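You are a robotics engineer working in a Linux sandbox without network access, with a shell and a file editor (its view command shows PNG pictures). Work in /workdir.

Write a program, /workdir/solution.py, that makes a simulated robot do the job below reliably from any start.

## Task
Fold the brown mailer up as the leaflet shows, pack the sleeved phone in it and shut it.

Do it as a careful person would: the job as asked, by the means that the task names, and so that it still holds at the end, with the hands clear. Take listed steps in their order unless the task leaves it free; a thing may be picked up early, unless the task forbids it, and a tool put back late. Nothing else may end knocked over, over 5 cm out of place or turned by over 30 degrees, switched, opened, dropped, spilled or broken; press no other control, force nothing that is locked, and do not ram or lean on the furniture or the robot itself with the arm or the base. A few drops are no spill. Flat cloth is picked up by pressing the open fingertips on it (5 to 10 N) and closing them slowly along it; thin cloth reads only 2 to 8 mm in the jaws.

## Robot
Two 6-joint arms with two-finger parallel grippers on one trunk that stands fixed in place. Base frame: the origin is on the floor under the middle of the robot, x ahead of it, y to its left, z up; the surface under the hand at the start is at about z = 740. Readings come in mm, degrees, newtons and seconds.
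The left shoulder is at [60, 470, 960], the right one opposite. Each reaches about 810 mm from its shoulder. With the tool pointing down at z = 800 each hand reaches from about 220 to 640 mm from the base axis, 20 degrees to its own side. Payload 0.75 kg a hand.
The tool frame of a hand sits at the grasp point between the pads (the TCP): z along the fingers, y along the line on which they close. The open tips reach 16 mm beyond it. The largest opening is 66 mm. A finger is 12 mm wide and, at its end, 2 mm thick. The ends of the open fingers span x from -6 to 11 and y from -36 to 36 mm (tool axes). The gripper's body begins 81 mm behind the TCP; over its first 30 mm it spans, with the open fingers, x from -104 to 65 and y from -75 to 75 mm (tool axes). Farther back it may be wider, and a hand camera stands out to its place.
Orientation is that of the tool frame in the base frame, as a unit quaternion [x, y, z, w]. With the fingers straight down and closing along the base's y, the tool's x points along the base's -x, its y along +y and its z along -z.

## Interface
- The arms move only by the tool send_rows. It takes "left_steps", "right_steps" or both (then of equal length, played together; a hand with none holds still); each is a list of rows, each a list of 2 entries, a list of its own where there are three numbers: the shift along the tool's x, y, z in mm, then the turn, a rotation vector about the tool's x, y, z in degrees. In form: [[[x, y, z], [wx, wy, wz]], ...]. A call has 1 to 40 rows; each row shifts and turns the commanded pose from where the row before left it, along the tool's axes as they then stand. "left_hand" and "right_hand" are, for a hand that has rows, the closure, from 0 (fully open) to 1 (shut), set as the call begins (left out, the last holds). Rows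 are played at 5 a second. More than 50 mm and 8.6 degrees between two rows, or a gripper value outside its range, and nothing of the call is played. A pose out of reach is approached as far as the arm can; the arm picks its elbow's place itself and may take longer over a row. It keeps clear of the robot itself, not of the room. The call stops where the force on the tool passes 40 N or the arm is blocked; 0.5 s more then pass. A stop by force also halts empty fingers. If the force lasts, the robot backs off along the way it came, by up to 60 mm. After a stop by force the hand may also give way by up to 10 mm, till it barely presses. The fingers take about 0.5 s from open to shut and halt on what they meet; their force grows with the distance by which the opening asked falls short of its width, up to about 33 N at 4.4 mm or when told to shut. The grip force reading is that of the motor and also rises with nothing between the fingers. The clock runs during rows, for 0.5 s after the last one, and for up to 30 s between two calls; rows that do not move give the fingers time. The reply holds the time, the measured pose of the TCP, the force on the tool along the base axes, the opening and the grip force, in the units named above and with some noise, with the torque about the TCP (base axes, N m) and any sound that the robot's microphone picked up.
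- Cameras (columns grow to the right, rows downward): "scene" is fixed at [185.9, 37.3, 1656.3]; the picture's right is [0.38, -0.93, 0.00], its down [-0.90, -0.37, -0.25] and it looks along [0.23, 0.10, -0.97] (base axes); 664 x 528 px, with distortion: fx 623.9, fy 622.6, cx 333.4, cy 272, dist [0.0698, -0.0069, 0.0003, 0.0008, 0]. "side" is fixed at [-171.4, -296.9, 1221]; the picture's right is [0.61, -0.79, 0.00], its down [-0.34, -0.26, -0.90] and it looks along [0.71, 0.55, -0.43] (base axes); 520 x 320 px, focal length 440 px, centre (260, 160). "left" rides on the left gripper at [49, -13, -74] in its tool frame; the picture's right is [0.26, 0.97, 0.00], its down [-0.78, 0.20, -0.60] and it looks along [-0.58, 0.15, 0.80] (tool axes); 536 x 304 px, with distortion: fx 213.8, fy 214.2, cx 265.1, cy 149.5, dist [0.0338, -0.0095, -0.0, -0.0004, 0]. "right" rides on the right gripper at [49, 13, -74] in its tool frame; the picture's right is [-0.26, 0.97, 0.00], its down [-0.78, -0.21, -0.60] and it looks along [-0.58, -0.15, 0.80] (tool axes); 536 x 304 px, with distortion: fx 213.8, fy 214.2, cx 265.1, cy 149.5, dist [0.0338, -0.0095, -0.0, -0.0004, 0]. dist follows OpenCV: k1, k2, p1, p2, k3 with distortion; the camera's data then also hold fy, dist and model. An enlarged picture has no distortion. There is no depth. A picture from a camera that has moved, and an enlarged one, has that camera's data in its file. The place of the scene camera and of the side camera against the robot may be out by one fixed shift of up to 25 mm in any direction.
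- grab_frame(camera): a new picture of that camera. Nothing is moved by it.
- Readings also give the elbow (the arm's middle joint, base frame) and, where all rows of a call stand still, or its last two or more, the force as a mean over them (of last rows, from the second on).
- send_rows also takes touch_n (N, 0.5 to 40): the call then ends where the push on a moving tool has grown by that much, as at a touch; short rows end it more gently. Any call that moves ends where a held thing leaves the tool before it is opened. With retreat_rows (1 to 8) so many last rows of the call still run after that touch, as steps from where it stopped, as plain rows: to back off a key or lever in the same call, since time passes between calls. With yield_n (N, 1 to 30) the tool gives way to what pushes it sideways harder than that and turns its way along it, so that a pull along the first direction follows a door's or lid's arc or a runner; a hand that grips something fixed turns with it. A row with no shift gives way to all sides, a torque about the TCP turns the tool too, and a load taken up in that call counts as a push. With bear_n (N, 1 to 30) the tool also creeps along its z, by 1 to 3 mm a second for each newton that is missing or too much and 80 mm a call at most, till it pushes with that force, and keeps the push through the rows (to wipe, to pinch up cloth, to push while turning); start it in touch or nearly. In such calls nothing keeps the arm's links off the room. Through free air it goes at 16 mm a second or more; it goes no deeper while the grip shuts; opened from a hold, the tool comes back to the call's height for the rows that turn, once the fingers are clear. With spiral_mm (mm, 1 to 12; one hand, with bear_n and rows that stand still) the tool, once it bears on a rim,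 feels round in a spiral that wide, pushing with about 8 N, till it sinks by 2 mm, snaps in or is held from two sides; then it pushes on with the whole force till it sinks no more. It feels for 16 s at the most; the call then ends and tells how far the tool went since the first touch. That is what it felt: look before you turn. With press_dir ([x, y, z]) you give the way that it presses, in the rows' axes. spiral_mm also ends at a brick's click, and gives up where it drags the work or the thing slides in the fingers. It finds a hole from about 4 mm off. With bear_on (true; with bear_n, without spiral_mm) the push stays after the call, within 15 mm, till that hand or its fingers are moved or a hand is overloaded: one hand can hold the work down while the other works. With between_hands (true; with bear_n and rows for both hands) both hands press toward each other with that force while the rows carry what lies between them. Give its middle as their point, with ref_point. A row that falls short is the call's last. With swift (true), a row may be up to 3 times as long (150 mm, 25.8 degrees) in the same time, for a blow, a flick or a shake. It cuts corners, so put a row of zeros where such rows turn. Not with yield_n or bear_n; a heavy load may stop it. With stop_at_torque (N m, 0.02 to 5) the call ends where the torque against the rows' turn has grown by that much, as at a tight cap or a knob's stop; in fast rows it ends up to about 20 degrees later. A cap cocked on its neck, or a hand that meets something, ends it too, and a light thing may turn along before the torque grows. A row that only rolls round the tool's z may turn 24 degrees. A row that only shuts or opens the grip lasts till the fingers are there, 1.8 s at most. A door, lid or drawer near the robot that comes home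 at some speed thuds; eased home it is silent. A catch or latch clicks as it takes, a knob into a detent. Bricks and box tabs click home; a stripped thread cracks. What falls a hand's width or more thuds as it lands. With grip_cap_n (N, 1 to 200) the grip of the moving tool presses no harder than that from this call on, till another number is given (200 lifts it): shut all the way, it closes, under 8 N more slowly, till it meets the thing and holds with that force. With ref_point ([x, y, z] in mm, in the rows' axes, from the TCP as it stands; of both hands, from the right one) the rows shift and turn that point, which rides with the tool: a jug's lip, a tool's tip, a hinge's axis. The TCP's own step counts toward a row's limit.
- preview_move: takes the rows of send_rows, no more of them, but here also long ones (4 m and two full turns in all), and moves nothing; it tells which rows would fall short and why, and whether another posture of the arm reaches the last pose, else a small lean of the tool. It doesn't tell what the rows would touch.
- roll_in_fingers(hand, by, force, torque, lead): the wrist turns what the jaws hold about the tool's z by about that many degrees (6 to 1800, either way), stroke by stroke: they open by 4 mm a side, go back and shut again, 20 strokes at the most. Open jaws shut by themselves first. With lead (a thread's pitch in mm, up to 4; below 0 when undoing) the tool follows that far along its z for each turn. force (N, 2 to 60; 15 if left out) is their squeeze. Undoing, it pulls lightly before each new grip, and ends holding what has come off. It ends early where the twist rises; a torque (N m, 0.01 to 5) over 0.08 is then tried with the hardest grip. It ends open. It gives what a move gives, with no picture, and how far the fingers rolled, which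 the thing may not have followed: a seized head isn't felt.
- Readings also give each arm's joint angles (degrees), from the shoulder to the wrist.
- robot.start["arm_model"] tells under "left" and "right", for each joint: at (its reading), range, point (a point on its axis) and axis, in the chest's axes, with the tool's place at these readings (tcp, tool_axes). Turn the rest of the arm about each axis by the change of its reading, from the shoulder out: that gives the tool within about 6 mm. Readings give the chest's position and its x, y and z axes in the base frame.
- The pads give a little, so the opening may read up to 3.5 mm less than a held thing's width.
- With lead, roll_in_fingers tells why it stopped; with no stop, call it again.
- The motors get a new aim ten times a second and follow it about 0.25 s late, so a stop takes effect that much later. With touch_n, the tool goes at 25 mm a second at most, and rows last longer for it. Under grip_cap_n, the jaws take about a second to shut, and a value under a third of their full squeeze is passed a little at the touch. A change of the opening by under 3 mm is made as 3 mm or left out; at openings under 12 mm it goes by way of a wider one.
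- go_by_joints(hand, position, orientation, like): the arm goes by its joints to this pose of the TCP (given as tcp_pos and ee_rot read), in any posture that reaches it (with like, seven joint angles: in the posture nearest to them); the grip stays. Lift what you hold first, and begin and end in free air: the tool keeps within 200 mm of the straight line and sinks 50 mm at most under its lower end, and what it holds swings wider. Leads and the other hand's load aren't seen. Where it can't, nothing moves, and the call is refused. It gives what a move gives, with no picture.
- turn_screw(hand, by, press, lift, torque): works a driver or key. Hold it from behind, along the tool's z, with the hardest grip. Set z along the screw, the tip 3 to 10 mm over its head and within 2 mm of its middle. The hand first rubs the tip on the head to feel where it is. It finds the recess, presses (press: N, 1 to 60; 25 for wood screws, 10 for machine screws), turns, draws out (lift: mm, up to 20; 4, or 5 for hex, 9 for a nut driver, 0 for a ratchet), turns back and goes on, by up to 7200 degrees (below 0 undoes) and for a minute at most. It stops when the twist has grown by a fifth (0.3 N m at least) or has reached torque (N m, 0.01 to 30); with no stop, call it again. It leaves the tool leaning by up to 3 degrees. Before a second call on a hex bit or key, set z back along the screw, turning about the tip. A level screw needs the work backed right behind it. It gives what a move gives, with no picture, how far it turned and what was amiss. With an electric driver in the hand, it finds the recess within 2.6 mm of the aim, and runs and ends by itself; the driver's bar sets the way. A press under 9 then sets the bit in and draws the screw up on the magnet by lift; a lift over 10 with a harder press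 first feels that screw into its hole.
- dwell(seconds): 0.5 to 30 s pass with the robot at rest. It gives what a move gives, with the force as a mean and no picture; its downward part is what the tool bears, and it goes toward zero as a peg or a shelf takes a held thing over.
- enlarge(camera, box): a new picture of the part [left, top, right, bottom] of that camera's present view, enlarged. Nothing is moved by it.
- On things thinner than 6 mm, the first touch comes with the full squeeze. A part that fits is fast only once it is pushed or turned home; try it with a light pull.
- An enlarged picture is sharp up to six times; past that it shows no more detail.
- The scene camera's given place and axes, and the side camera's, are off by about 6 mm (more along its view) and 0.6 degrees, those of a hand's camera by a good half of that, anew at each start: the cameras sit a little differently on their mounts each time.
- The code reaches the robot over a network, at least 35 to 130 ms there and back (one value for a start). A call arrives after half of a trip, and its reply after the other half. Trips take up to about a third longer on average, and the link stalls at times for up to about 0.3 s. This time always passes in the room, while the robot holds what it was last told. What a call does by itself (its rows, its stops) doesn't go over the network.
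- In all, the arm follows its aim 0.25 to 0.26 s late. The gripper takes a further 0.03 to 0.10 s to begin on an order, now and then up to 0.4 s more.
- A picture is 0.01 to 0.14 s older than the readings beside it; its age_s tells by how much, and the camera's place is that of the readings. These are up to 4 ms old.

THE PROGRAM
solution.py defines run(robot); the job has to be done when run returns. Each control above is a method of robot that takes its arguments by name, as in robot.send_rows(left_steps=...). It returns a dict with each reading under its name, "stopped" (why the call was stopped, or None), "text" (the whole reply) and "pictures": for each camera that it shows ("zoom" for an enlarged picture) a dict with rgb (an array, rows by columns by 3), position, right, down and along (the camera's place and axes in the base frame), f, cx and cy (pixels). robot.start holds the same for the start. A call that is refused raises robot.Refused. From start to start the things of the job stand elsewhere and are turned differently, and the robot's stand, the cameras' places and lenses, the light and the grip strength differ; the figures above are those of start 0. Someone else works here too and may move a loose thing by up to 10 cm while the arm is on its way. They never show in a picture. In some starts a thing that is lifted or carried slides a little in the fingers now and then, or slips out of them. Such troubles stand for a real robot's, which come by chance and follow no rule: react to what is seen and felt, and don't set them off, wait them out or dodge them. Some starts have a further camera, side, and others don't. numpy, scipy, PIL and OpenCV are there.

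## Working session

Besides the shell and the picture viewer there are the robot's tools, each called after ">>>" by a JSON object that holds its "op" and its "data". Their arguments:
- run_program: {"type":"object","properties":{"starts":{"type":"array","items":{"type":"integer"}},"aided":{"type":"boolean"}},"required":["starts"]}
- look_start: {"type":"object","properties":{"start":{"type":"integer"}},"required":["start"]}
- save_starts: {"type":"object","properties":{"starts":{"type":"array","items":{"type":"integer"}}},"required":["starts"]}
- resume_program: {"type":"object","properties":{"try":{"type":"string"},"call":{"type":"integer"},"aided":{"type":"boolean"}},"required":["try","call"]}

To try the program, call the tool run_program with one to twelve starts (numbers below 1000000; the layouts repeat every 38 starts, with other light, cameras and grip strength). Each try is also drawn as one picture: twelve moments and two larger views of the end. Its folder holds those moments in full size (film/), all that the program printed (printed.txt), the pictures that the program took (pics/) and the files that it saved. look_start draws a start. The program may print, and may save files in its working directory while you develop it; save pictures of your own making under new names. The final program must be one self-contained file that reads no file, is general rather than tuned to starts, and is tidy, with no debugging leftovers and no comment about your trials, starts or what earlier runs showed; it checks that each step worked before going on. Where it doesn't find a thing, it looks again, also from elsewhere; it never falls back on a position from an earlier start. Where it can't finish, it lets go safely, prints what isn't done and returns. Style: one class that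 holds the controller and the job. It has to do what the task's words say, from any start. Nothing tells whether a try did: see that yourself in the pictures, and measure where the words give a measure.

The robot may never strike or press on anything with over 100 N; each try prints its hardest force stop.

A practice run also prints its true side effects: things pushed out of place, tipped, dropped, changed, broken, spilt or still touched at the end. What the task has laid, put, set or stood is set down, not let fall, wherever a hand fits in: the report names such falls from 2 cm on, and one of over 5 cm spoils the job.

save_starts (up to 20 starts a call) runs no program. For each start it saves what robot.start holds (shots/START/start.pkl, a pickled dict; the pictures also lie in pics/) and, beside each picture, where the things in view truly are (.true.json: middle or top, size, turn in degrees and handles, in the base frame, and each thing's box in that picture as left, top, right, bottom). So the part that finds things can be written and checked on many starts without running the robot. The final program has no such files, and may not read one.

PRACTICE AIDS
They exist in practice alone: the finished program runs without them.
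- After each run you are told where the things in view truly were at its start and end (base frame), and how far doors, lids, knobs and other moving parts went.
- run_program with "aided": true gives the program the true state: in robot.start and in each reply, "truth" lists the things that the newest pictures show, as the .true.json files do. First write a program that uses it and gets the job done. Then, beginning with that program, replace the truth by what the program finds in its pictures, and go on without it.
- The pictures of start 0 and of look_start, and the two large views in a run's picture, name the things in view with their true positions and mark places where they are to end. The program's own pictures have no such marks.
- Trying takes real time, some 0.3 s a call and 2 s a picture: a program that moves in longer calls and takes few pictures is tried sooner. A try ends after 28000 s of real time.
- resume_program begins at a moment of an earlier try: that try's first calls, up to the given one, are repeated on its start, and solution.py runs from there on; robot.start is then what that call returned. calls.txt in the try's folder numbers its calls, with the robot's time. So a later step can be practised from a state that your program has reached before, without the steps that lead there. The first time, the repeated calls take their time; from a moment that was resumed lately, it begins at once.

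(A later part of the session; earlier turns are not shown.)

```bash
cd /workdir/src; cat e_ops.py
```

```text
    # ------------------------------------------------------------ holding and sliding things

    def at(self, position, axes, point=TIP):
        """Tool pose from a position and axes in the mailer's frame."""
        return self.box @ place(position, axes, point)

    def along(self, vector):
        """A vector or axes of the mailer's frame in base axes."""
        return self.box[:3, :3] @ np.asarray(vector, float)

    def frame(self, name, **angles):
        """The frame of a panel, with some creases at other angles than they now have."""
        return panel_frames(self.box, {**self.angle, **angles})[name]

    def latched(self, hand):
        return f'{hand} outer' in self.fixed

    def hold(self, hand, position, axes, opening=OPEN, force=14):
        """Hold the mailer down with the fingertips, at a position in its frame."""
        corners = [np.array([u, v * (opening / 2 + 2), TIP[2]]) for u in (-2.5, 9.5) for v in (-1, 1)]
        low = min((axes @ corner)[2] for corner in corners)
        self.contact[hand] = np.mean([corner for corner in corners if (axes @ corner)[2] < low + .1], axis=0)
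        target = self.at(position, axes, self.contact[hand])
        self.enter(hand, above(target, 50), opening)
        self.press(hand, target, force)

    def hold_side(self, hand):
        """Hold the mailer down by the side flap next to a hand, be it flat or latched."""
        s = END[hand]
        self.hold(hand, (s * 88, 0, RIM) if self.latched(hand) else (s * 112, 0, CARD), aim(90 + s * 90, 45), 40)

    def keep_clear(self, poses, angles):
        """Poses of the mailer, shifted to keep its raised parts off the robot's stand and all of it off the
        leaflet. Where it is too narrow between the two, they are taken to a lane farther left."""
        def limits(box):
            x, y, z = apply(box, outline).T
            most = (np.interp(y, ACROSS, self.far) + LEAFLET_LEAN * (z - TABLE) - x).min() - 10
            return (STAND_FRONT - 4 - x[z > TABLE + 20]).max(initial=-200), most

        def aside(lane):
            return [pose((0, max(0, lane - box[1, 3]), 0)) @ box for box in poses]

        def cost(lane):
            return lane + 20 * max(0, *(least - most for least, most in map(limits, aside(lane))))

        outline = carried(frame_stack(np.eye(4), angles)[EDGE_PANEL], EDGE_POINT)
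        rightmost = round(min(LANE, *(box[1, 3] for box in poses)))
        poses = aside(min(range(LANE, rightmost - 11, -10), key=cost))
        return [pose((max(least, min(0, most)), 0, 0)) @ box for box, (least, most) in zip(poses, map(limits, poses))]

    def route(self, goal):
        """Poses that turn the mailer about its middle on its way to a goal."""
        middle = pose(BLANK_MIDDLE)
        poses = self.keep_clear([p @ inv(middle) for p in between(self.box @ middle, goal @ middle)], self.angle)
        legs = [(a, b) for a, b in zip([self.box] + poses, poses + [goal]) if not near(a, b, 1, .2)]
        return [self.box] + [p for a, b in legs for p in between(a, b, 12, 4)[1:]]

    def best_lean(self, hand, spot, route):
        """The lean of a hand that leaves most room while it stays on a spot of the mailer, and that room."""
        probes = np.linspace(0, len(route) - 1, 4).astype(int)
        rooms = {lean: min(12, self.room(hand, self.finger_track(hand, spot, route, lean, probes)))
                 for lean in (8, 16, 26, 36)}
        return max(rooms.items(), key=lambda item: item[1])

    def finger_track(self, hand, spot, route, lean=None, picks=None):
        """Tool poses that keep the fingertips on a spot of the mailer along a route, or some picks of it."""
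        lean = lean or self.best_lean(hand, spot, route)[0]
        boxes, midway = route if picks is None else [route[i] for i in picks], yaw_of(route[len(route) // 2])
        places = [(apply(box, spot), wrap(yaw_of(box) - midway)) for box in boxes]
        return [place(position, upright(hand, position, heading, lean)) for position, heading in places]

    def slide_blank(self, goal):
        """Drag the flat blank with both hands toward a goal, as far as one hold allows.
        Where only one hand reaches it, that hand pulls it closer."""
        def usable(hand):
            return [spot for spot in spots if min(apply(box, spot)[0] for box in route) > self.edge + 20
                    and self.best_lean(hand, spot, route)[1] > 5]

        def drag(holds):
            self.drag({hand: self.finger_track(hand, spot, route) for hand, spot in holds})

        inside = cv2.erode(np.uint8(BLANK > 0), square(57), borderValue=0)
        spots = [(x, y, CARD) for x in range(-168, 169, 28) for y in range(-84, 226, 28)
                 if inside[2 * (y + BLANK_CORNER[1]), 2 * (x + BLANK_CORNER[0])]]
        whole, turn = self.route(goal), abs(wrap(yaw_of(goal) - yaw_of(self.box)))
        for part in np.array([1, .7, .4, .2]) * min(1, 75 / max(1, turn)):
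            route = whole[:max(2, round(part * len(whole)))]
            middle = route[len(route) // 2]
            gaps = {pair: apply(middle, pair[0]) - apply(middle, pair[1])
                    for pair in itertools.product(*map(usable, HANDS))}
            pairs = [(min(gap[1], 280) - .5 * abs(gap[0]), pair) for pair, gap in gaps.items() if gap[1] > 200]
            if pairs:
                drag(zip(HANDS, max(pairs)[1]))
                return
        route = self.route(pose(apply(goal, BLANK_MIDDLE) - apply(self.box, BLANK_MIDDLE)) @ self.box)
        choices = [(norm(spot - BLANK_MIDDLE), (hand, spot)) for hand in HANDS for spot in usable(hand)]
        if not choices:
            raise Trouble('the blank is out of reach')
        drag([min(choices)[1]])

    def tow(self, route):
        """Drag the mailer along a route with a hand on each of its side flaps."""
        tracks = {}
        for hand, s in END.items():
            spot = (s * 88, -6, 52) if self.latched(hand) else (s * 112, -6, 7)
            ways = [[box @ place(spot, aim(90 + s * turn, 44)) for box in route] for turn in (90, 110, 130)]
            tracks[hand] = max(ways, key=lambda track: min(4, self.room(hand, track)))
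        self.drag(tracks, 9, 0)

    def drag(self, tracks, force=7, opening=12):
        """Press on the mailer and slide it, each hand along its track, to the end or till a fingertip drops off."""
        def height(hand):
            return apply(self.where(hand), TIP)[2]

        for hand, track in tracks.items():
            self.contact[hand] = TIP
            self.enter(hand, above(track[0], 30), opening, out=50, up=60)
            self.press(hand, track[0], force)
        for first in range(0, min(map(len, tracks.values())) - 1, 6):
            commands, heights = {}, {hand: height(hand) for hand in tracks}
            for hand, track in tracks.items():
                lift = heights[hand] - apply(track[first], TIP)[2]
                poses = [above(target, lift) for target in track[first:first + 7]]
                moves = np.diff([p[:3, 3] for p in poses], axis=0)
                forces = [force * (.6 * move / max(1, norm(move)) - (0, 0, 1)) for move in moves]
                path = [self.solve(hand, p) for p in poses[1:]]
                commands[hand] = self.commands(hand, path + path[-1:], forces + forces[-1:])
            self.send(commands)
            if any(height(hand) < heights[hand] - 2 for hand in tracks):
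                break
        self.dbg('dragged', 'left')
        self.dbg('dragged', 'right')
        for hand in tracks:
            self.set_gate(hand, 50, 90)
            self.leave(hand, up=25)

    def grip_track(self, hand, spot, azimuth, route):
        """Tool poses that hold a thing by a wall, at a spot in its frame, along a route, and the room they leave."""
        def tool(thing, heading, lean):
            position = apply(thing, spot)
            return place(position, upright(hand, position, yaw_of(thing) + heading, lean))

        tracks = [[tool(thing, azimuth + turn, lean) for thing in route] for lean in (0, 6, 12) for turn in (0, 180)]
        return max(((track, min(12, self.room(hand, track))) for track in tracks), key=lambda way: way[1])

    def carry(self, hand, track, squeeze=15, opening=30):
        """Take a thing by a wall and slide it along a track."""
        self.enter(hand, above(track[0], 50), opening, out=60, up=50)
        self.glide(hand, track[0], 10)
        self.stay(hand, 7, grip=0, grip_cap_n=squeeze)
        self.dbg('gripped', hand)
        self.follow(hand, track)
        self.stay(hand, 4, grip=opening - 6, grip_cap_n=FULL_SQUEEZE)
        self.shift(hand, (0, 0, 50), 12)
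        self.set_gate(hand, 80, 50)
        self.leave(hand)

    def carry_tray(self, goal, avoid):
        """Slide the tray by a side of its rim that is well away from some points."""
        def merit(grip):
            spot = apply(self.tray, grip[0])
            return min(norm(avoid[:, :2] - spot[:2], axis=1).min(), 40) + grip[1] / 6 - .05 * spot[1]

        grips = [((x * 63, y * 93, 5.5), 90 * abs(x)) for x, y in ((1, 0), (-1, 0), (0, 1), (0, -1))]
        track, _ = self.grip_track('right', *max(grips, key=merit), between(self.tray, goal))
        self.carry('right', track, 30, 24)

    # ------------------------------------------------------------ bending flaps

    def pry(self, hand, crease, inward, roll, width):
        """Pinch a flat flap between its edge and a fingertip behind its crease, and tip it up off the table.
        `crease` is a point on the crease, and `inward` the azimuth from the flap's edge toward it.
        The hand first rocks from one fingertip to the other, to feel how it has both of them down."""
        def tilt(angle):
            return place(pivot, self.along(aim(inward, 90 + angle, roll)), self.contact[hand])

        def heights():
            return apply(self.where(hand), [fingertip(finger, opening) for finger in (inner, -inner)])[:, 2]

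        def gripping():
            return self.reply[hand + '_gripper_force'] > 3

        way = np.array([cos(inward), sin(inward), 0])
        inner, opening = np.sign(aim(inward, 90, roll)[:, 1] @ way), width + 11
        weight, squeeze = PRY_EFFORTS[self.slips % len(PRY_EFFORTS)]
        self.slips += 1
        self.contact[hand] = fingertip(inner, opening)
        start = self.at((*crease, CARD) + 4 * way, aim(inward, 91, roll), self.contact[hand])
        self.enter(hand, above(start, 30), opening, out=60)
        self.press(hand, start, 16)
        self.dbg('pressed', hand)
        pivot, inner_height = apply(self.wanted(hand), self.contact[hand]), heights()[0]
        self.follow(hand, [above(tilt(a), opening * sin(max(0, -4 - a))) for a in steps(1, -8, 1.5)])
        touch_heights, level = (inner_height, heights()[1]), -8
        for _ in range(2):
            level -= math.degrees((np.diff(heights() - touch_heights)[0] + .2) / opening)
            self.glide(hand, tilt(level), 2, 1)
        self.stay(hand, 9, self.along(3 * way - (0, 0, weight)), grip=width - 12, grip_cap_n=squeeze)
        self.dbg('pinched', hand)
        if self.opening(hand) < width - 8:
            raise Trouble('the fingers missed the edge of the flap')
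        self.contact[hand] = fingertip(inner, self.opening(hand))
        last = level + 3
        self.follow(hand, [tilt(a) for a in steps(level, last, .3)])
        self.dbg('lifted', hand)
        for angle, seconds in ((23, 4), (31, 9)):
            ahead = [a for a in steps(last, angle + level, .6) if self.room(hand, [tilt(a)]) > 1]
            if ahead and gripping():
                self.follow(hand, [tilt(a) for a in ahead])
                self.dbg('lifted', hand)
                self.wait(seconds)
                last = ahead[-1]
        if gripping():
            self.slips = 0
        self.dbg('held', hand)
        self.follow(hand, [tilt(a) for a in steps(last, last / 2, 2)])
        self.bear(hand, (0, 0, -2), 3)
        self.stay(hand, 3, (0, 0, 3), grip=opening, grip_cap_n=FULL_SQUEEZE)
        self.force[hand] = NO_FORCE
        self.back_off(hand, 40, 10)
        self.leave(hand)

    def raise_flap(self, hand, crease, inward, axes, edge, first, last, force, opening=30, overlap=7, further=None):
        """Get a finger behind the edge of a flap and carry the flap round its crease, from one angle to another.
        `edge` gives the edge's span for an angle. `further` may go on from there, and gives the way back."""
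        def at(angle):
            slope = max(angle, dip)
            a, z = edge(angle) - MID * np.array([sin(angle), cos(angle)])
            tip = min(overlap, (z - 4.5) / sin(dip))
            return self.at((*crease, z - tip * sin(slope)) + (a + tip * cos(slope)) * way, axes, point)

        way = np.array([cos(inward), sin(inward), 0])
        outer = -np.sign(axes[:, 1] @ (way + (0, 0, 1)))
        dip = atan2(-outer * axes[:, 1] @ way, -outer * axes[2, 1])
        self.contact[hand] = point = fingertip(outer, opening)
        axis, size = self.along(way), max(3, 250 / norm(edge(0)))
        outside = pose(-40 * axis) @ at(first)
        self.enter(hand, above(outside, 15 + overlap), opening, out=30)
        self.glide(hand, above(outside, 7), 8)
        self.creep(hand, at(first), 4, 1, NO_FORCE, 3, touch_n=20)
        self.dbg('under', hand)
        angles = steps(first, last, size)
        forces = [force * min(1, (a - first) / 12) * (sin(a) * axis + (0, 0, cos(a))) for a in angles]
        extra = self.bend(hand, [at(a) for a in angles], forces, 4)
        self.follow(hand, [pose(extra) @ at(last)])
        self.dbg('there', hand)
        way_back = further() if further else []
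        self.wait(12)
        self.dbg('held', hand)
        self.stay(hand, 3, NO_FORCE)
        for target in way_back + [at(last)]:
            self.glide(hand, target, 8, 3)
        self.follow(hand, [at(a) for a in steps(last, max(first, .5 * last), size)])
        self.shift(hand, -15 * axis + (0, 0, 10))
        self.dbg('off', hand)
        self.shift(hand, (0, 0, 15 + overlap))
        self.set_gate(hand, 60, 60)
        self.leave(hand)

    def push_round(self, hand, name, spot, axes, last, force, finger=0, opening=0):
        """Push a flap round its crease, past where it is to stand, and let it spring back.
        `axes` gives the tool's axes for an angle of the flap."""
        def frame(angle):
            return self.frame(name, **{name: angle})

        def at(angle):
            return touching(frame(angle), spot, self.along(axes(angle)), finger, opening)

        first = self.angle[name]
        start = at(first - 17)
        self.contact[hand] = fingertip(finger, opening)
        self.enter(hand, start @ pose((0, 0, -45)), 2 * opening, out=60, up=50)
        self.glide(hand, start, 10, touch_n=20)
        self.stay(hand, 3, grip=opening)
        angles = steps(first - 17, last, 6)
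        forces = [force * np.clip((a - first) / 30, 0, 1) * frame(a)[:3, 2] for a in angles]
        extra = self.bend(hand, [at(a) for a in angles], forces, 4)
        self.follow(hand, [pose(extra) @ at(last)])
        self.wait(10)
        self.dbg('held', hand)
        self.force[hand] = NO_FORCE
        self.follow(hand, [at(a) for a in steps(last, .47 * last, 6)])
        self.back_off(hand, 45, 25)
        self.dbg('off', hand)
        self.set_gate(hand, 60, 50)
        self.leave(hand)

    def fold_front_ear(self, hand):
        """Straddle the ear and push it low down, so that the wall is not tipped in and the ear does not dig in."""
        def axes(angle):
            heading = -90 - s * np.interp(angle, (-90, -40, 10, 80), (150, 90, 90, 0))
            return leaning(s * np.interp(angle, (10, 80), (0, 8)), np.interp(angle, (50, 120), (-6, 0)), heading)

        s = END[hand]
        self.push_round(hand, f'{hand} front ear', (s * 128, -65, 0), axes, 147, 2, s, 24)

    def fold_back_ear(self, hand):
        """Push the ear from the side, under the wing of the lid."""
        def axes(angle):
            return leaning(s * 44, np.interp(angle, (100, 150), (0, -10)), -90)

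        s = END[hand]
        self.push_round(hand, f'{hand} back ear', (s * 128, 70, 0), axes, 148, 2)

    def lid_edge(self, back):
        """The span of the tuck flap's edge for an angle of the back wall."""
        return span((WALL, LID, TUCK), (back, self.angle['lid'], self.angle['tuck']))

    def raise_back(self, hand, force):
        """Carry the back wall over by the edge of the lid, then bear on the wall itself."""
        def further():
            stops = [touching(self.frame(name, back=136), (-10, y, 0), self.along(axes))
                     for name, y in (('lid', 170), ('back', 93))]
            for stop in stops:
                self.creep(hand, stop, 6, 1, (0, 0, -2), 3)
            self.bear(hand, force * self.along((0, -.35, -.94)), 5)
            self.dbg('borne', hand)
            return stops[::-1]

        axes = aim(-5, 58)
        self.raise_flap(hand, (-10, HALF_WIDTH), -90, axes, self.lid_edge, self.angle['back'], 134, 1.5,
                        opening=0, overlap=22, further=further)

    def raise_side(self, hand):
        """Carry a side flap up against the ears and over, and set its top crease under the back of a finger."""
        def edge(total):
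            return span((WALL, TOP, INNER), [np.interp(total, totals, crease) for crease in shapes.T])

        def axes(lean):
            return leaning(s * lean, 0, -90 + s * 10)

        def further():
            self.contact[hand] = back = np.array([3.5, -np.sign(axes(52)[2, 1]) * 25.4, -6])
            self.creep(hand, self.at((s * 86.5, -14, 49), axes(52), back), 3, 2, self.along((-s * 2, 0, -8)), 2)
            self.bear(hand, self.along((-s * 4, 0, -23)), 5)
            self.dbg('borne', hand)
            return []

        s = END[hand]
        _, top, inner = loose = [self.angle[name] for name in SIDE_FLAP[hand]]
        shapes = np.array([loose, (90, top + 8, inner + 6), (90, max(60, top + 9), max(45, inner + 7))])
        totals = shapes.sum(1)
        self.raise_flap(hand, (s * HALF_LENGTH, -14), 90 + s * 90, axes(42), edge, totals[0], totals[2], 3.5,
                        overlap=16, further=further)

    # ------------------------------------------------------------ latching a side wall

    def roll_over(self, hand):
        """Roll the top of a side flap over the ears, till the double wall stands between the fingers.
        The flap's shape is told by the total of its three creases' angles."""
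        def shape(total):
            return [np.interp(total, (first, 205, 232, 270), crease) for crease in shapes.T]

        def touch(total):
            lengths = (WALL, TOP, np.interp(total, (215, 245), (24, 36)))
            return span(lengths, shape(total)) - MID * np.array([sin(total), cos(total)])

        def push(total):
            return sin(total) * inward + (0, 0, cos(total))

        def at(total, lean=22, opening=48):
            a, z = touch(total)
            return self.at((s * (HALF_LENGTH - a), -8, z), leaning(s * lean, -7, -90), fingertip(inner, opening))

        s = END[hand]
        inward, inner = self.along((-s, 0, 0)), -s * np.sign(leaning(0, 0, -90)[0, 1])
        loose = np.array([self.angle[name] for name in SIDE_FLAP[hand]])
        first = min(200, loose.sum())
        tight = np.minimum(90, loose + (205 - first) * np.array([.45, .4, .15]))
        shapes = np.array([loose, tight, (90, 90, 52), (90, 90, 90)])
        self.contact[hand] = fingertip(inner, 48)
        self.enter(hand, pose(-22 * inward + (0, 0, 30)) @ at(first), 48, out=30, up=40)
        self.glide(hand, pose(-22 * push(first)) @ at(first), 8)
        self.glide(hand, at(first), 6)
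        totals = steps(first, 205, 6)
        forces = [4 * min(1, 1.3 * (total - first) / (205 - first)) * push(total) for total in totals]
        self.bend(hand, [at(total) for total in totals], forces, 3)
        for total, lean, down in ((205, 20, 4), (218, 16, 4), (232, 10, 4), (245, 0, 3)):
            a, z = touch(total)
            opening = max((a - wall[0] + MID) * cos(lean) + (z - wall[1]) * sin(lean)
                          for wall in (span((r,), shape(total)[:1]) for r in (z - 28 * sin(lean), WALL)))
            self.force[hand] = (90 - tight[0]) / 8 * inward - (0, 0, down)
            self.glide(hand, at(total, lean, opening), 3, 2, grip=opening + 2)
            self.dbg(f'roll {total}', hand)

    def astride(self, hand, lean=0, z=15):
        """Tool pose with a side wall between the fingers."""
        s = END[hand]
        return self.at((s * (90.5 - .2 * abs(lean)), -8, z), leaning(s * lean, -7, -90))

    def pinch_wall(self, hand):
        """Pinch a double wall. Its tabs rub over the base, so the hand rocks to lift the inner wall along;
        once they are over their slots, the fingers ease off and stroke the wall down."""
        self.contact[hand], self.force[hand] = TIP, NO_FORCE
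        for squeeze in (15, 18, 22, 28):
            self.glide(hand, self.astride(hand, -5, 14), 2, 2, grip=0, grip_cap_n=8)
            self.dbg('leant', hand)
            self.stay(hand, 5, grip=0, grip_cap_n=squeeze)
            self.dbg('pinched', hand)
            self.glide(hand, self.astride(hand, 6, 16), 1, 1)
            self.dbg('rocked', hand)
            if self.opening(hand) < 11.5:
                break
        else:
            raise Trouble('the double wall did not close')
        self.glide(hand, self.astride(hand, -3), 1, 1, grip=0, grip_cap_n=16)
        self.dbg('back', hand)
        for squeeze in (12, 9):
            self.stay(hand, 10, (0, 0, -18), grip=0, grip_cap_n=squeeze)
            self.dbg('pulled', hand)
        self.bear(hand, NO_FORCE, grip=26, grip_cap_n=FULL_SQUEEZE)
        self.dbg('opened', hand)
        self.shift(hand, (0, 0, 58), 12)

    def seat_tabs(self, hand):
        """Press the top of a double wall flat, and along it till both of its tabs have clicked."""
        s = END[hand]
        for y in (-4, 16, -26):
            top = self.at((s * 86.7, y, 49), leaning(s * 2, -14 - .3 * max(y, 0), -90))
            self.glide(hand, above(top, 18), grip=0)
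            self.press(hand, top, 14)
            self.stay(hand, 6, (0, 0, -22))
            self.dbg('pressed', hand)
            self.stay(hand, 3, NO_FORCE)
            self.shift(hand, (0, 0, 18), 12)
            self.dbg('seated', hand)
            if self.clicks >= 2:
                break
        self.set_gate(hand, 80, 60, top)
        self.leave(hand)
```

```bash
cd /workdir/src; cat f_lid.py g_job.py z_tail.py
```

```text
    # ------------------------------------------------------------ packing and shutting

    def pack(self, hand):
        """Take the phone by its long sides, carry it in from the side and lay it in the mailer."""
        def at(x, y, z):
            return self.at((x, y, z), leaning(0, -13, 90 + s * 90))

        s = END[hand]
        grip = place(apply(self.phone, (0, 0, 14)), aim(s * ((s * yaw_of(self.phone) + 90) % 180), 90))
        self.contact[hand] = TIP
        self.enter(hand, above(grip, 40), OPEN, out=0, up=60)
        self.creep(hand, grip, 5, 1, NO_FORCE, 3, touch_n=20)
        self.stay(hand, 7, grip=0, grip_cap_n=20)
        self.dbg('gripped', hand)
        if not 49 < self.opening(hand) < 62:
            raise Trouble('the fingers missed the phone')
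        self.force[hand] = np.array([0, 0, 2.])
        try:
            for stop in (above(grip, 28), at(s * 190, -22, 44), at(s * 190, -22, 77), at(0, -19, 77), at(0, -17, 56)):
                self.glide(hand, stop, 16, 5, loaded=True)
                self.dbg('carried', hand)
                if self.opening(hand) < 45:
                    raise Trouble('the phone slipped out of the fingers')
            self.creep(hand, at(0, 2, 20), 4, 1, self.force[hand], 3, loaded=True)
        except Trouble:
            if self.opening(hand) > 45:                     # set the phone down on what is under it
                self.shift(hand, (0, 0, TABLE + 12 - apply(self.where(hand), TIP)[2]), 4, loaded=True, touch_n=12)
            raise
        self.dbg('down', hand)
        self.stay(hand, 3, (0, 0, -3), loaded=True)
        self.dbg('set', hand)
        self.stay(hand, 4, NO_FORCE, grip=OPEN, grip_cap_n=FULL_SQUEEZE)
        self.dbg('open', hand)
        self.glide(hand, at(0, 0, 36), 5)
        self.glide(hand, at(0, -22, 66), 8)
        self.gate[hand] = at(s * 200, -30, 100)
        self.leave(hand)

    def clamp_lid(self, hand):
        """Hold the upright lid by its top and bear down on it, so that the mailer cannot turn."""
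        s, lid = END[hand], self.frame('lid')
        target = lid @ place((-s * 8, 200, MID), rot(-90) @ leaning(s * 35, 0, 90 + s * 90))
        self.contact[hand] = TIP
        self.enter(hand, target @ pose((0, 0, -60)), 40, out=60, up=30)
        self.glide(hand, target, 10)
        self.stay(hand, 5, grip=0)
        self.bear(hand, (0, 0, -14))

    def unclamp(self, hand):
        self.stay(hand, 3, NO_FORCE)
        self.stay(hand, 4, grip=40)
        self.back_off(hand, 60, 15)
        self.leave(hand)

    def fold_wing(self, hand):
        """Push a wing of the upright lid in from the side."""
        def axes(angle):
            return leaning(s * 52, np.interp(angle, (0, 90, 160), (12, 0, -12)), -90)

        s = END[hand]
        self.push_round(hand, f'{hand} wing', (s * 109, 168, 0), axes, 158, 4)

    def bend_tuck(self, hand, last):
        """Pinch the end of the tuck flap and turn it about its crease while the lid stands upright."""
        def at(angle):
            return self.frame('tuck', tuck=angle) @ place((s * 57, 224, MID), aim(-90 - s * 68, 0, -s * 90))

        s, first = END[hand], self.angle['tuck']
        self.contact[hand] = TIP
        self.enter(hand, at(first) @ pose((0, 0, -50)), 44, out=60, up=30)
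        self.glide(hand, at(first), 10)
        self.stay(hand, 5, grip=0)
        self.dbg('pinched', hand)
        if self.opening(hand) < .8:
            raise Trouble('the fingers missed the tuck flap')
        self.force[hand] = np.array([0, 0, -4.])
        self.follow(hand, [at(a) for a in steps(first, last, 4)])
        self.wait(12)
        self.dbg('held', hand)
        self.follow(hand, [at(a) for a in steps(last, .6 * last, 5)])
        self.stay(hand, 4, NO_FORCE, grip=16)
        self.back_off(hand, 50, 12)
        self.dbg('off', hand)
        self.set_gate(hand, 60, 40)
        self.leave(hand)

    def lower_lid(self, hand):
        """Bring the lid well down, with its corner between the fingertips. The other
        hand, which holds the mailer, makes way before the lid's wing reaches it."""
        def at(lid):
            axes = self.along(leaning(s * 16, np.interp(lid, (30, 64), (0, -6)), heading))
            return place(apply(self.frame('tuck', lid=lid), (0, TUCK_CREASE + 11, 2)), axes, self.contact[hand])

        def push(lid):
            return self.along((0, -np.interp(lid, (10, 35), (2.5, 0)), -np.interp(lid, (10, 45), (5, 3))))

        def lead(start, end, calls):
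            angles = steps(start, end, 3)
            self.bend(hand, [at(a) for a in angles], [push(a) for a in angles], calls)

        s, first, opening = END[hand], self.angle['lid'], 18
        heading = 90 + s * 90
        self.contact[hand] = fingertip(-np.sign(aim(heading, 90)[1, 1]), opening)
        self.enter(hand, above(at(first), 30), opening, out=60, up=20)
        self.glide(hand, above(at(first), -1), 4)
        self.stay(hand, 4, (0, 0, -5))
        self.dbg('bend', hand)
        lead(first, 40, 3)
        self.leave(OTHER[hand], 10)
        lead(40, 64, 2)
        self.wait(10)
        self.dbg('held', hand)
        self.force[hand] = NO_FORCE
        self.follow(hand, [at(a) for a in steps(64, 32, 4)])
        self.shift(hand, (0, 0, 25))
        self.leave(hand)

    def hold_hinge(self, hand):
        """Bear on the lowered lid next to its hinge."""
        s, lid = END[hand], self.angle['lid']
        spot = (s * 34, LID_CREASE + np.interp(lid, (40, 53), (8, 4.5)), 0)
        position = apply(inv(self.box) @ self.frame('lid', lid=max(48, lid)), spot)
        self.hold(hand, position, leaning(s * 47, 0, 90 + s * 90), 0, 5)
        self.stay(hand, 4, self.along((0, -4, -16)))
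        self.dbg('backed', hand)

    def tuck_in(self, hand):
        """Straddle the corner of the lid: one finger pushes the tuck flap in, the other the lid down.
        The other hand, which bears on the hinge, goes once the lid is shut."""
        def at(name, y, z, lid, tuck=0):
            axes = self.along(leaning(s * 10, -np.interp(lid, (64, 76, 90), (14, 23, 25)), heading))
            return place(apply(self.frame(name, lid=lid, tuck=tuck), (0, y, z)), axes, self.contact[hand])

        def lead(*stages):
            """Tool poses and forces that take the lid and the tuck flap through pairs of angles."""
            shapes = [start + (end - start) * t for start, end in zip(np.array(stages), np.array(stages[1:]))
                      for t in steps(0, 1, 1 / (abs(end - start) / (3, 5)).max())]
            return ([at('tuck', TUCK_CREASE + 25, -.5, a, b) for a, b in shapes],
                    [max(0, b - tuck) * .13 * self.frame('tuck', lid=a, tuck=b)[:3, 2] - (0, 0, 2 * (a > 60))
                     for a, b in shapes])

        s, lid, tuck, opening = END[hand], self.angle['lid'], self.angle['tuck'], 40
        if lid > LID_CAUGHT:
            raise Trouble('the lid is too low for its flap to swing in')
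        heading = 90 + s * 90
        front = -np.sign(aim(heading, 90)[1, 1])
        self.contact[hand] = fingertip(front, opening)
        poses, forces = lead((lid, tuck - 25), (lid, tuck), (max(lid, 54), tuck + 8))
        self.enter(hand, above(poses[0], 25), opening, out=60, up=30)
        self.glide(hand, poses[0], 8)
        self.bend(hand, poses, forces, 2)
        self.bend(hand, *lead((max(lid, 54), tuck + 8), (max(lid, 59), 90), (63, 107), (72, 105), (76, 100)), 6)
        self.contact[hand] = fingertip(-front, opening)
        poses = [at('lid', y, 0, 76) for y in (171, 175, 179, 183)] + [at('lid', 183, 0, a) for a in steps(76, 92, 2)]
        self.bend(hand, poses, [(0, 0, -3)] * len(poses), 3)
        self.bear(hand, (0, 0, -10))
        self.dbg('pressed', hand)
        self.leave(OTHER[hand], up=20)
        self.wait(10)
        self.dbg('shut', hand)
        self.leave(hand, up=40)

    # ------------------------------------------------------------ the job

    def attempt(self, what, done, step, look, tries=8):
        """Repeat a step, and look at its result, till it has worked."""
        for number in range(tries):
            if done():
                return
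            if number:
                print(f'{what}: once more')
            try:
                step()
            except (Trouble, self.robot.Refused) as trouble:
                print(f'{what}: {trouble}')
                self.withdraw()
            look()
        if not done():
            raise Trouble(f'could not {what}')

    def fold(self, what, creases, least, step, dragged=()):
        """Bend some creases till their angles add up to enough; others may be dragged along."""
        self.attempt(what, lambda: sum(self.angle[name] for name in creases) >= least, step,
                     lambda: self.look(*creases, *dragged))

    def station(self, x, y, mm=14, degrees=5):
        """Bring the mailer to a place where its lid points away from the robot:
        by its front wall with one hand or the other, else with both hands."""
        def step():
            route, wall = self.route(goal), inv(self.box) @ self.frame('front')
            rightward = wrap(yaw_of(self.box) + 90) > 30 or y < self.box[1, 3] - 20
            for hand in HANDS[::-1] if rightward else HANDS:
                track, room = self.grip_track(hand, apply(wall, (END[hand] * 30, -78, MID)), 0, route)
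                if room > 0 and self.angle['lid'] < 25 and hand not in failed:
                    failed.add(hand)
                    self.carry(hand, track)
                    failed.clear()
                    break
            else:
                failed.clear()
                self.tow(route)
            self.box = goal

        failed = set()
        goal, = self.keep_clear([on_table(x, y, -90)], self.angle)
        self.attempt('move the mailer', lambda: near(self.box, goal, mm, degrees), step, self.look)

    def park_tray(self):
        """Slide the tray aside, out of the way of the flaps."""
        def goal():
            width = apply(self.tray, TRAY)[:, 1].max() - self.tray[1, 3]
            x, y = np.clip(self.tray[0, 3], 360, 400), min(self.tray[1, 3], -222 - width)
            return on_table(x, y, yaw_of(self.tray))

        def step():
            self.find_phone()
            if not self.tray_moved:
                self.tray_place = self.tray
            phone = [(x, y, 0) for x in (-28, 0, 28) for y in np.linspace(-63, 63, 9)]
            self.carry_tray(goal(), np.vstack([apply(self.phone, phone), apply(self.box, EDGE_POINT)]))
            self.tray_moved = True

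        self.find_tray()
        self.tray_place = self.tray
        self.attempt('slide the tray aside', lambda: near(self.tray, goal(), 14, 14), step, self.find_tray)

    def lay_blank(self, mm, degrees):
        """Bring the flat blank to the middle of the table, with its lid to the left."""
        goal, = self.keep_clear([on_table(345, 8, 0)], {'front': 90})
        self.attempt('lay the blank ready', lambda: near(self.box, goal, mm, degrees),
                     lambda: self.slide_blank(goal), self.find_blank, 16)

    def prepare(self):
        """Learn the room and the arms, clear the middle of the table and lay the blank there."""
        for hand in sorted(HANDS, key=lambda hand: -SIDE[hand] * self.where(hand)[1, 3]):
            self.jump(hand, self.rest_pose(hand))
        self.find_blank()
        self.find_limits()
        self.survey()
        self.find_limits()
        self.park_tray()
        self.find_blank()
        self.lay_blank(12, 4)
        self.survey()

    def raise_walls(self):
        """Stand the front and back walls up. The tuck flap is tipped up too, as a handle for the back wall."""
        def lift_front():
            self.lay_blank(26, 8)
            hand = 'left' if self.box[1, 3] > 45 else 'right'
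            self.pry(hand, (SIDE[hand] * 45, -HALF_WIDTH), 90, 90, WALL)

        def lift_tuck():
            self.pry('left', (0, TUCK_CREASE), -90, -90, TUCK)

        def raise_front():
            self.hold('left', (0, 0, CARD), aim(-90, 45))
            self.raise_flap('right', (-25, -HALF_WIDTH), 90, aim(90, 48, 90), lambda angle: span((WALL,), (angle,)),
                            self.angle['front'], 145, 6.2)
            self.leave('left', 20)

        def lift_back():
            self.hold('right', (0, 8, CARD), aim(90, 55))
            self.raise_flap('left', (0, HALF_WIDTH), -90, aim(-90, 48, -90), self.lid_edge,
                            self.angle['back'], 90, 1.6, overlap=20)
            self.leave('right', 20)

        def raise_back():
            self.station(318, np.clip(self.box[1, 3], 70, LANE), 12, 4)
            self.hold('right', (118, -6, CARD), aim(180, 43), 18)
            self.raise_back('left', min(26, next(forces)))
            self.leave('right', 10)

        forces = itertools.count(17, 3)
        self.fold('lift the front wall', ['front'], 8, lift_front)
        self.fold('lift the tuck flap', ['tuck'], 8, lift_tuck)
        self.fold('raise the front wall', ['front'], 78, raise_front, ['left front ear', 'right front ear'])
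        self.fold('lift the back wall', ['back'], 30, lift_back)
        self.fold('raise the back wall', ['back'], 83, raise_back, ['left back ear', 'right back ear'])

    def fold_ears(self):
        """Fold the four ears in, while the other hand holds the mailer."""
        def step():
            self.station(368, 15, 16, 6)
            self.hold_side(OTHER[hand])
            push(hand)
            self.leave(OTHER[hand], 10)

        for hand in HANDS[::-1]:
            for wall, push in (('back', self.fold_back_ear), ('front', self.fold_front_ear)):
                ear = f'{hand} {wall} ear'
                self.angle[ear] = min(self.angle[ear], 0)   # raising a wall only bends its ears outward
                self.fold(f'fold the {ear}', [ear], 72, step)

    def fold_side(self, hand):
        """Stand a side flap up, roll it over the ears and latch its tabs in the base."""
        def lift():
            self.station(350, 20 + s * 20)
            self.pry(hand, (s * INNER_CREASE, -8), 90 + s * 90, -s * 90, INNER)

        def stand():
            self.station(350, 20 + s * 20, 20, 6)
            self.hold(other, (-s * 32, -8, CARD), leaning(-s * 22, -5, -90), 0)
            self.raise_side(hand)
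            self.leave(other, 10)

        def stand_up():
            self.fold(f'lift the {hand} side flap', flap, 8, lift)
            self.fold(f'raise the {hand} side wall', flap, 85, stand)

        def rolled():
            return self.angle[f'{hand} outer'] >= 80

        def latch():
            stand_up()
            self.station(350, 20 + s * 20, 20, 6)
            self.hold_side(other)
            if rolled():
                self.enter(hand, self.astride(hand, z=65), 34, out=60, up=30)
                self.glide(hand, self.astride(hand), 8)
            else:
                self.clicks = 0
                self.roll_over(hand)
            self.pinch_wall(hand)
            self.seat_tabs(hand)
            self.leave(other, 10)

        def press_home():
            nonlocal pressed
            self.hold(hand, (s * 81, 0, 46), aim(90 + s * 90, 32), 40, 20)
            self.leave(hand, 10)
            pressed = True

        s, other, flap, pressed = END[hand], OTHER[hand], SIDE_FLAP[hand], False
        stand_up()
        self.attempt(f'latch the {hand} side wall', lambda: rolled() and self.clicks >= 2, latch,
                     lambda: self.look(*flap))
        for name in flap + [f'{hand} front ear', f'{hand} back ear']:
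            self.angle[name] = 90
            self.fixed.add(name)
        self.attempt(f'press the {hand} side wall home', lambda: pressed, press_home, self.look)

    def fold_sides(self):
        for hand in HANDS[::-1]:
            self.fold_side(hand)

    def pack_phone(self):
        """Bring the mailer near the tray and move the phone into it."""
        def inside():
            return (abs(apply(inv(self.box), self.phone[:3, 3])[:2]) < (30, 28)).all()

        def step():
            self.station(365, -5)
            self.find_phone(170)
            self.pack('right')

        def look():
            self.look()
            self.find_phone()

        self.find_phone()
        self.attempt('pack the phone', inside, step, look)

    def is_shut(self):
        return self.angle['lid'] >= 86 and self.angle['tuck'] >= 78

    def shut_lid(self):
        """Bend the wings and the tuck flap of the lid, and shut it with all three inside."""
        def wing():
            self.station(365, 0, 25, 8)
            self.clamp_lid(OTHER[hand])
            self.fold_wing(hand)
            self.unclamp(OTHER[hand])

        def bend():
            self.station(370, -8, 14, 6)
            self.bend_tuck('right', next(angles))

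        def lower():
            self.station(370, -8, 18, 7)
            self.hold('left', (-89, -27, RIM), aim(0, 45), 30)
            self.lower_lid('right')

        def shut():
            self.station(366, -8, 30, 12)
            if self.angle['lid'] <= LID_CAUGHT:
                self.hold_hinge('left')
                self.look('lid')
                self.tuck_in('right')
            else:
                self.hold('right', (20, -30, RIM), aim(180, 60), 40, 10)
                self.wait(10)
                self.leave('right', 10)

        angles = itertools.count(94, 4)
        for hand in HANDS:
            self.fold(f'bend the {hand} wing', [f'{hand} wing'], 78, wing)
        self.look('tuck', 'lid')
        self.fold('bend the tuck flap', ['tuck'], 41, bend, ['lid'])
        self.fold('lower the lid', ['lid'], 28, lower)
        self.attempt('shut the lid', self.is_shut, shut, lambda: self.look('lid', 'tuck'))

    def return_tray(self):
        """Slide the mailer out of the tray's place, and the tray back."""
        def make_room():
            goal = on_table(self.box[0, 3], clear + 15, yaw_of(self.box))
            self.drag({'left': self.finger_track('left', (0, 0, 47), between(self.box, goal))}, 10)
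            self.box = goal

        def home():
            half_turns = round((yaw_of(self.tray) - yaw_of(self.tray_place)) / 180)
            return self.tray_place @ pose(turn=rot(z=180 * half_turns))

        clear = apply(self.tray_place, TRAY)[:, 1].max() + 140
        self.attempt('slide the mailer aside', lambda: self.box[1, 3] > clear, make_room, self.look)
        self.find_tray()
        self.attempt('slide the tray back', lambda: near(self.tray, home(), 14, 14),
                     lambda: self.carry_tray(home(), self.box[None, :3, 3]), self.find_tray)

    def inspect(self):
        self.look('lid', 'tuck')
        if not self.is_shut():
            raise Trouble('the lid has come open')

    def run(self):
        """Do the whole job; if it cannot be finished, let go and tell what is left."""
        stages = {'make room for the work': self.prepare,
                  'raise the front and back walls': self.raise_walls,
                  'fold the ears in': self.fold_ears,
                  'latch the side walls': self.fold_sides,
                  'pack the phone': self.pack_phone,
                  'shut the lid': self.shut_lid,
                  'put the tray back': self.return_tray,
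                  'see that the lid stays shut': self.inspect}
        try:
            for what, stage in list(stages.items()):
                stage()
                del stages[what]
            print('The phone is packed and the mailer is shut.')
        except Exception as trouble:
            print(f'Gave up: {trouble}. Not done: {", ".join(stages)}.')
            self.withdraw()


def run(robot):
    MailerJob(robot).run()
```

```bash
cd /workdir/dev; cat t37.py; echo ------; cat t38.py; echo ------; cat t36.py; echo -----; cat dj.py | head -150; ls ../runs | tail -30
```

```text
from replay import *
class R(Replay):
    def note(s,*a): print(s.robot.last[-14:],*a)
    def take(s,n,r,k):
        v=super().take(n,r,k); s.__dict__.setdefault('V',[]).append(v); return v
j=R(Bot(sys.argv[1]))
j.find_blank(); j.find_limits(); print(j.box[:3,3],yaw_of(j.box),j.far.min(),j.edge)
j.find_blank()
for h in HANDS: j.photograph(h)
pal=np.array([(90,90,90),(0,160,0),(0,120,220),(255,255,255),(255,0,0),(200,100,255),(0,0,255),(0,255,255),(255,0,255)],np.uint8)
ims=[cv2.resize(pal[v.kinds],(402,228),interpolation=cv2.INTER_NEAREST) for v in j.V[3:11]]
cv2.imwrite('m302.png',np.vstack([np.hstack(ims[i:i+4]) for i in range(0,8,4)]))
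for v in j.V[3:11]: print(v.bright)
------
from replay import *
import os
# shares of all hand pictures taken in surveys
class R(Replay):
    def note(s,*a):
        if a[0]=='shot': s.sh.append(f'{a[1][0]}{a[2]*100:.0f}')
def go(run):
    b=Bot(run); j=R(b); fs=b.files; out=[]
    names=[f.split('_')[-1][:-4] for f in fs]
    i=0
    while i<len(fs):
        if names[i]=='scene' and names[i+1:i+4]==['left']*3:
            k=i+1
            while names[k]!='scene': k+=1
            b.files=[fs[i]]; j.far=np.full(len(ACROSS),520); j.find_blank(); sh=[]
            for f in fs[i+1:k]:
                h=f.split('_')[-1][:-4]; b.files=[f]; view=j.view(h); view.frame=sight(view,j.box)
                _,_,(fr,),share=fit([view],j.box,j.angle,{'box':(.01,.01),'camera':(20,6)},(16,8,4,2,2,2)); sh.append(f'{h[0]}{share*100:.0f}')
            print(run,j.box[:2,3].round(),round(yaw_of(j.box)),' '.join(sh),flush=True); i=k
        else: i+=1
for r in sys.argv[1:]: go(r)
------
from dj import *
import sys
class R:
    Refused=KeyError
    def __init__(s,st): s.start=st
    def grab_frame(s,camera): return s.start
def count(j):
    out=[]
    for hand in HANDS:
        s, centre = SIDE[hand], apply(j.box, BLANK_MIDDLE); n=0
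        anchor = np.array([np.clip(centre[0], 330, 390), s * np.clip(s * centre[1], 30, 230), TABLE])
        for azimuth, dip, roll in SURVEY:
            position = anchor - aim(-s * azimuth, dip)[:, 2] * (140 + .4 * norm(anchor - centre))
            n+=j.room(hand, [facing(position, centre, s * roll)]) > 3
        out.append(int(n))
    return out
for n in list(range(38))+list(range(1000,1080)):
    d=f'/workdir/shots/{n}'; st=pickle.load(open(d+'/start.pkl','rb')); T={t['name']:t for t in json.load(open(d+'/pics/000_scene.true.json'))['things']}
    j=MailerJob(R(st)); j.note=lambda *a:0
    j.far=np.full(len(ACROSS),520)
    try: j.find_blank()
    except Trouble as t: print(n,t); continue
    a=count(j); j.find_limits(); b=count(j)
    L=[v for k,v in T.items() if 'leaflet' in k]
    if a!=b or j.far.min()<480 or j.far.min()>700 or not 200<j.edge<290: print(n,n%38,a,b,j.far.min(),j.edge,L and L[0]['centre'])
-----
"""dev wrapper round the assembled job"""
import glob,json,pickle,numpy as np
src=''.join(open(f).read() for f in sorted(glob.glob('/workdir/src/[a-y]_*.py'))); open('/workdir/dev/job.py','w').write(src)
from job import *
np.set_printoptions(precision=1,suppress=True,linewidth=220)
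NM={'front wall':'front','back wall':'back','lid':'lid','tuck flap':'tuck'}
for h in HANDS: NM.update({f'{h} {a}':f'{h} {b}' for a,b in {'outer wall':'outer','wall top':'top','inner wall':'inner','front ear':'front ear','back ear':'back ear','lid wing':'wing'}.items()})
SH=lambda n:''.join(w[0].upper() if w in HANDS else w[0]+'e' if w in('front','back') and 'ear' in n else '' if w=='ear' else w for w in n.split())
def fit_truth(T):
    A=[];B=[]
    if 'brown mailer' not in T: return None
    A.append((0,0)); B.append(T['brown mailer']['centre'][:2]); y0=T['brown mailer']['yaw']
    for k,p in (('front wall',(0,-54)),('back wall',(0,54)),('left outer wall',(-93.2,0)),('right outer wall',(93.2,0))):
        if 'brown mailer '+k in T: A.append(p); B.append(T['brown mailer '+k]['pivot'][:2])
    A=np.c_[np.array(A,float),np.zeros(len(A))]; B=np.array(B)
    x=least_squares(lambda x:np.r_[(apply(on_table(*x),A)[:,:2]-B).ravel(),x[2]-y0],[*B[0],y0]).x
    return on_table(*x)
class Spy:
    def __init__(s,r): s.r=r; s.n=0
    def __getattr__(s,n):
        f=getattr(s.r,n)
        if not callable(f) or n=='Refused': return f
        def g(**k):
            s.n+=1; r=f(**k)
            if 'out of reach' in r.get('text',''): print('SHORT',[l[:300] for l in r['text'].split('\n') if 'reach' in l])
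            if r.get('stopped'): print('STOP',r['stopped'][:70])
            if r.get("heard"): print("HEARD",r["heard"])
            return r
        return g
class Dev(MailerJob):
    quiet=False; eps=1.2; tags=()
    def truth(s,*cams):
        T={}
        for c in cams:
            for t in s.robot.grab_frame(camera=c).get('truth',[]): T[t['name']]=t
        return T,{NM[k[13:]]:t['now'] for k,t in T.items() if k[13:] in NM}
    def dbg(s,tag,hand=None,cams=None):
        if s.quiet is True: return
        loud=s.quiet!=2 or tag in s.tags
        T,a=({},{}) if not loud else s.truth(*(cams or ([hand] if hand else ['scene']))); m=T.get('brown mailer',{}); o=''
        if hand:
            Mi=inv(s.box); w=s.reply[hand+'_opening']; c=s.contact[hand]; c=np.array([c[0],np.sign(c[1])*w/2,c[2]])
            o=f"pt {apply(Mi@s.where(hand),c)} err {apply(Mi@s.where(hand),TIP)-apply(Mi@s.wanted(hand),TIP)} w {w} g {s.reply[hand+'_gripper_force']} F {s.reply[hand+'_ft_force']@s.box[:3,:3]} oF {s.reply[OTHER[hand]+'_ft_force']@s.box[:3,:3]}"
        last=getattr(s,'_a',{}); (print if loud else s.trace)(tag,o,{SH(k):v for k,v in a.items() if abs(v-last.get(k,0))>s.eps},*([m['centre'],m['yaw'],m['tilt']] if m else [])); s._a={**last,**{k:v for k,v in a.items() if abs(v-last.get(k,0))>s.eps}}
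    def trace(s,*a): print(s.robot.n,*a,file=open('trace.txt','a'))
    def __init__(s,robot): super().__init__(Spy(robot)); s.robot.n=0
    def play(s,h,path,*a,**k):
        super().play(h,path,*a,**k)
        if not isinstance(s.robot.r,type): open('log.txt','a').write(' '.join(f'{v:.3f}' for v in np.r_[SIDE[h],s.goal[h],s.heading[h],s.force[h],s.joints(h)-s.goal[h],s.reply[h+'_ft_force'],getattr(s,'bias',{h:np.zeros(6)})[h]])+'\n')
    def note(s,*a):
        if a[0]=='STEP': s.trace(*a)
        if a[0]!='shot' or a[2]<.45: print(*[round(float(v),2) if isinstance(v,(float,np.floating)) else v for v in a])
    def take(s,n,r,k):
        v=super().take(n,r,k); s.__dict__.setdefault('T',{}).update({t['name']:t for t in r.get('truth',[])}); s.__dict__.setdefault('P',{})[n]=(r['pictures'][k],v.frame); return v
    def look(s,*creases):
        s.T={}; P=s.P={}; old=(s.box,dict(s.angle)); s.nlook=getattr(s,'nlook',0)+1
        try: super().look(*creases)
        finally:
            a={NM[k[13:]]:t['now'] for k,t in s.T.items() if k[13:] in NM}; b=fit_truth(s.T)
            if b is not None: b=getattr(s,'gauge',np.eye(4))@b
            pickle.dump(dict(pics=P,old=old,creases=creases,box=s.box if b is None else b,angle={**s.angle,**a},fresh=list(a),T=s.T),open(f'look{s.nlook:02}.pk','wb'))
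            print(f'LOOK{s.nlook} {s.share:.2f}',s.box[:2,3].round(),round(yaw_of(s.box),1),'' if b is None else f'e{apply(inv(b),s.box[:3,3])[:2]} {wrap(yaw_of(s.box)-yaw_of(b)):.1f}',
              ' '.join(f"{SH(k)} {v:.0f}"+(f'/{a[k]:.0f}' if k in a else '') for k,v in s.angle.items() if k in creases or abs(v-old[1][k])>3 or abs(v-a.get(k,v))>5))
    def check_still(s):
        try: super().check_still()
        finally:
            if s.still>10: print('still',s.still)
    def find_thing(s,name,so,k,h):
        s.T={}; f=super().find_thing(name,so,k,h); t=s.T.get('sleeved phone' if name=='phone' else 'blue parts tray')
        if t and h: print('  true',(f[:2,3]-apply(s.gauge,t['centre'])[:2]),round(wrap(2*(yaw_of(f)-t['yaw']))/2))
        return f
    def adjust(s,scene):
        super().adjust(scene); b=fit_truth(getattr(s,'T',{}))
        if b is not None: s.gauge=s.box@inv(b); print('GAUGE',s.box[:2,3]-b[:2,3],round(yaw_of(s.gauge),2))
    def dump(s,name='state',loud=True):
        pickle.dump({a:v for a,v in s.__dict__.items() if a not in('robot','reply','P','overview')}|{'ncall':s.robot.n+1},open(name+'.pkl','wb')); s.robot.dwell(seconds=.5); (print if loud else s.trace)('DUMP',name,s.robot.n)
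    def load(s,run,name='state',call=0):
        s.__dict__.update(pickle.load(open(glob.glob(f'/workdir/runs/{run}*/{name}.pkl')[0],'rb')))
        s.robot.n=s.ncall; s.depth_=0; s.__dict__.pop('opening',0)
        if np.ndim(s.far)==0: s.far=np.full(len(ACROSS),s.far)
        s.quiet=False; s.robot.start=pickle.load(open('/workdir/shots/0/start.pkl','rb'))
        s.robot.start['pictures']['scene']=json.load(open(glob.glob(f'/workdir/runs/{run}*/pics/000_scene.json')[0])) if 'scene0' not in s.__dict__ else s.scene0
        s.scene0=s.robot.start['pictures']['scene']; s.view('scene')
    def snap(s,hand,name,box=(150,60,390,240)):
        cv2.imwrite(name+'.png',s.robot.enlarge(camera=hand,box=list(box))['pictures']['zoom']['rgb'][...,::-1])
    def tipsnap(s,hand,point,half=16):
        pic=s.robot.start['pictures'][hand]; x,y,d=apply(inv(s.mount[hand]),point); m=np.array([pic['cx'],pic['cy']])+pic['f']*np.array([x,y])/d; h=pic['f']*half/d*np.array([1,.75])
        im=s.robot.enlarge(camera=hand,box=np.r_[m-h,m+h].astype(int).tolist())['pictures']['zoom']['rgb'][...,::-1]
        s.__dict__.setdefault('ims',[]).append(cv2.resize(im,(400,300),interpolation=cv2.INTER_AREA))
    def sheet(s,name='sheet',n=4):
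        ims=s.ims+[s.ims[0]*0]*(-len(s.ims)%n); cv2.imwrite(name+'.png',np.vstack([np.hstack(ims[i:i+n]) for i in range(0,len(ims),n)])); s.ims=[]
    def attempt(s,what,done,step,*a):
        was=done(); s.depth_=getattr(s,'depth_',0)+1; n=itertools.count()
        def noted(): s.note('STEP',what,next(n)); step()
        try: super().attempt(what,done,noted,*a)
        finally: s.depth_-=1
        if not was and not s.depth_: s.dump(what.replace(' ','_'),False)
    def stages(s,*names):
        try:
            for n in names: getattr(s,n)(); s.dump(n)
        except (Trouble,s.robot.Refused) as t: print('NOT DONE',t); s.dump('fail')
    ALL=('prepare','raise_walls','fold_ears','fold_sides','pack_phone','shut_lid','return_tray','inspect')
    def main(s,first='prepare',tags=()):
        import sys,time
        s.quiet=2; s.tags=tags; t=time.time(); sys.stdout=open('out.txt','w',buffering=1)
        try: s.stages(*s.ALL[s.ALL.index(first):])
        finally:
            sys.stdout=sys.__stdout__; L=open('out.txt').read().split('\n')
            print([l for l in L if l.startswith('NOT') or l.startswith('STEP') and l[-1]!='0'],round(time.time()-t))
110_start163
111_start163
112_start230
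112_start231
112_start232
112_start233
112_start234
112_start235
112_start236
112_start238
113_start236
114_start236
115_start236
116_start236
121_start295
121_start296
121_start297
121_start298
121_start299
121_start300
121_start301
121_start302
121_start303
121_start304
122_start296
123_start296
124_start296
125_start296
126_start296
127_start296
```

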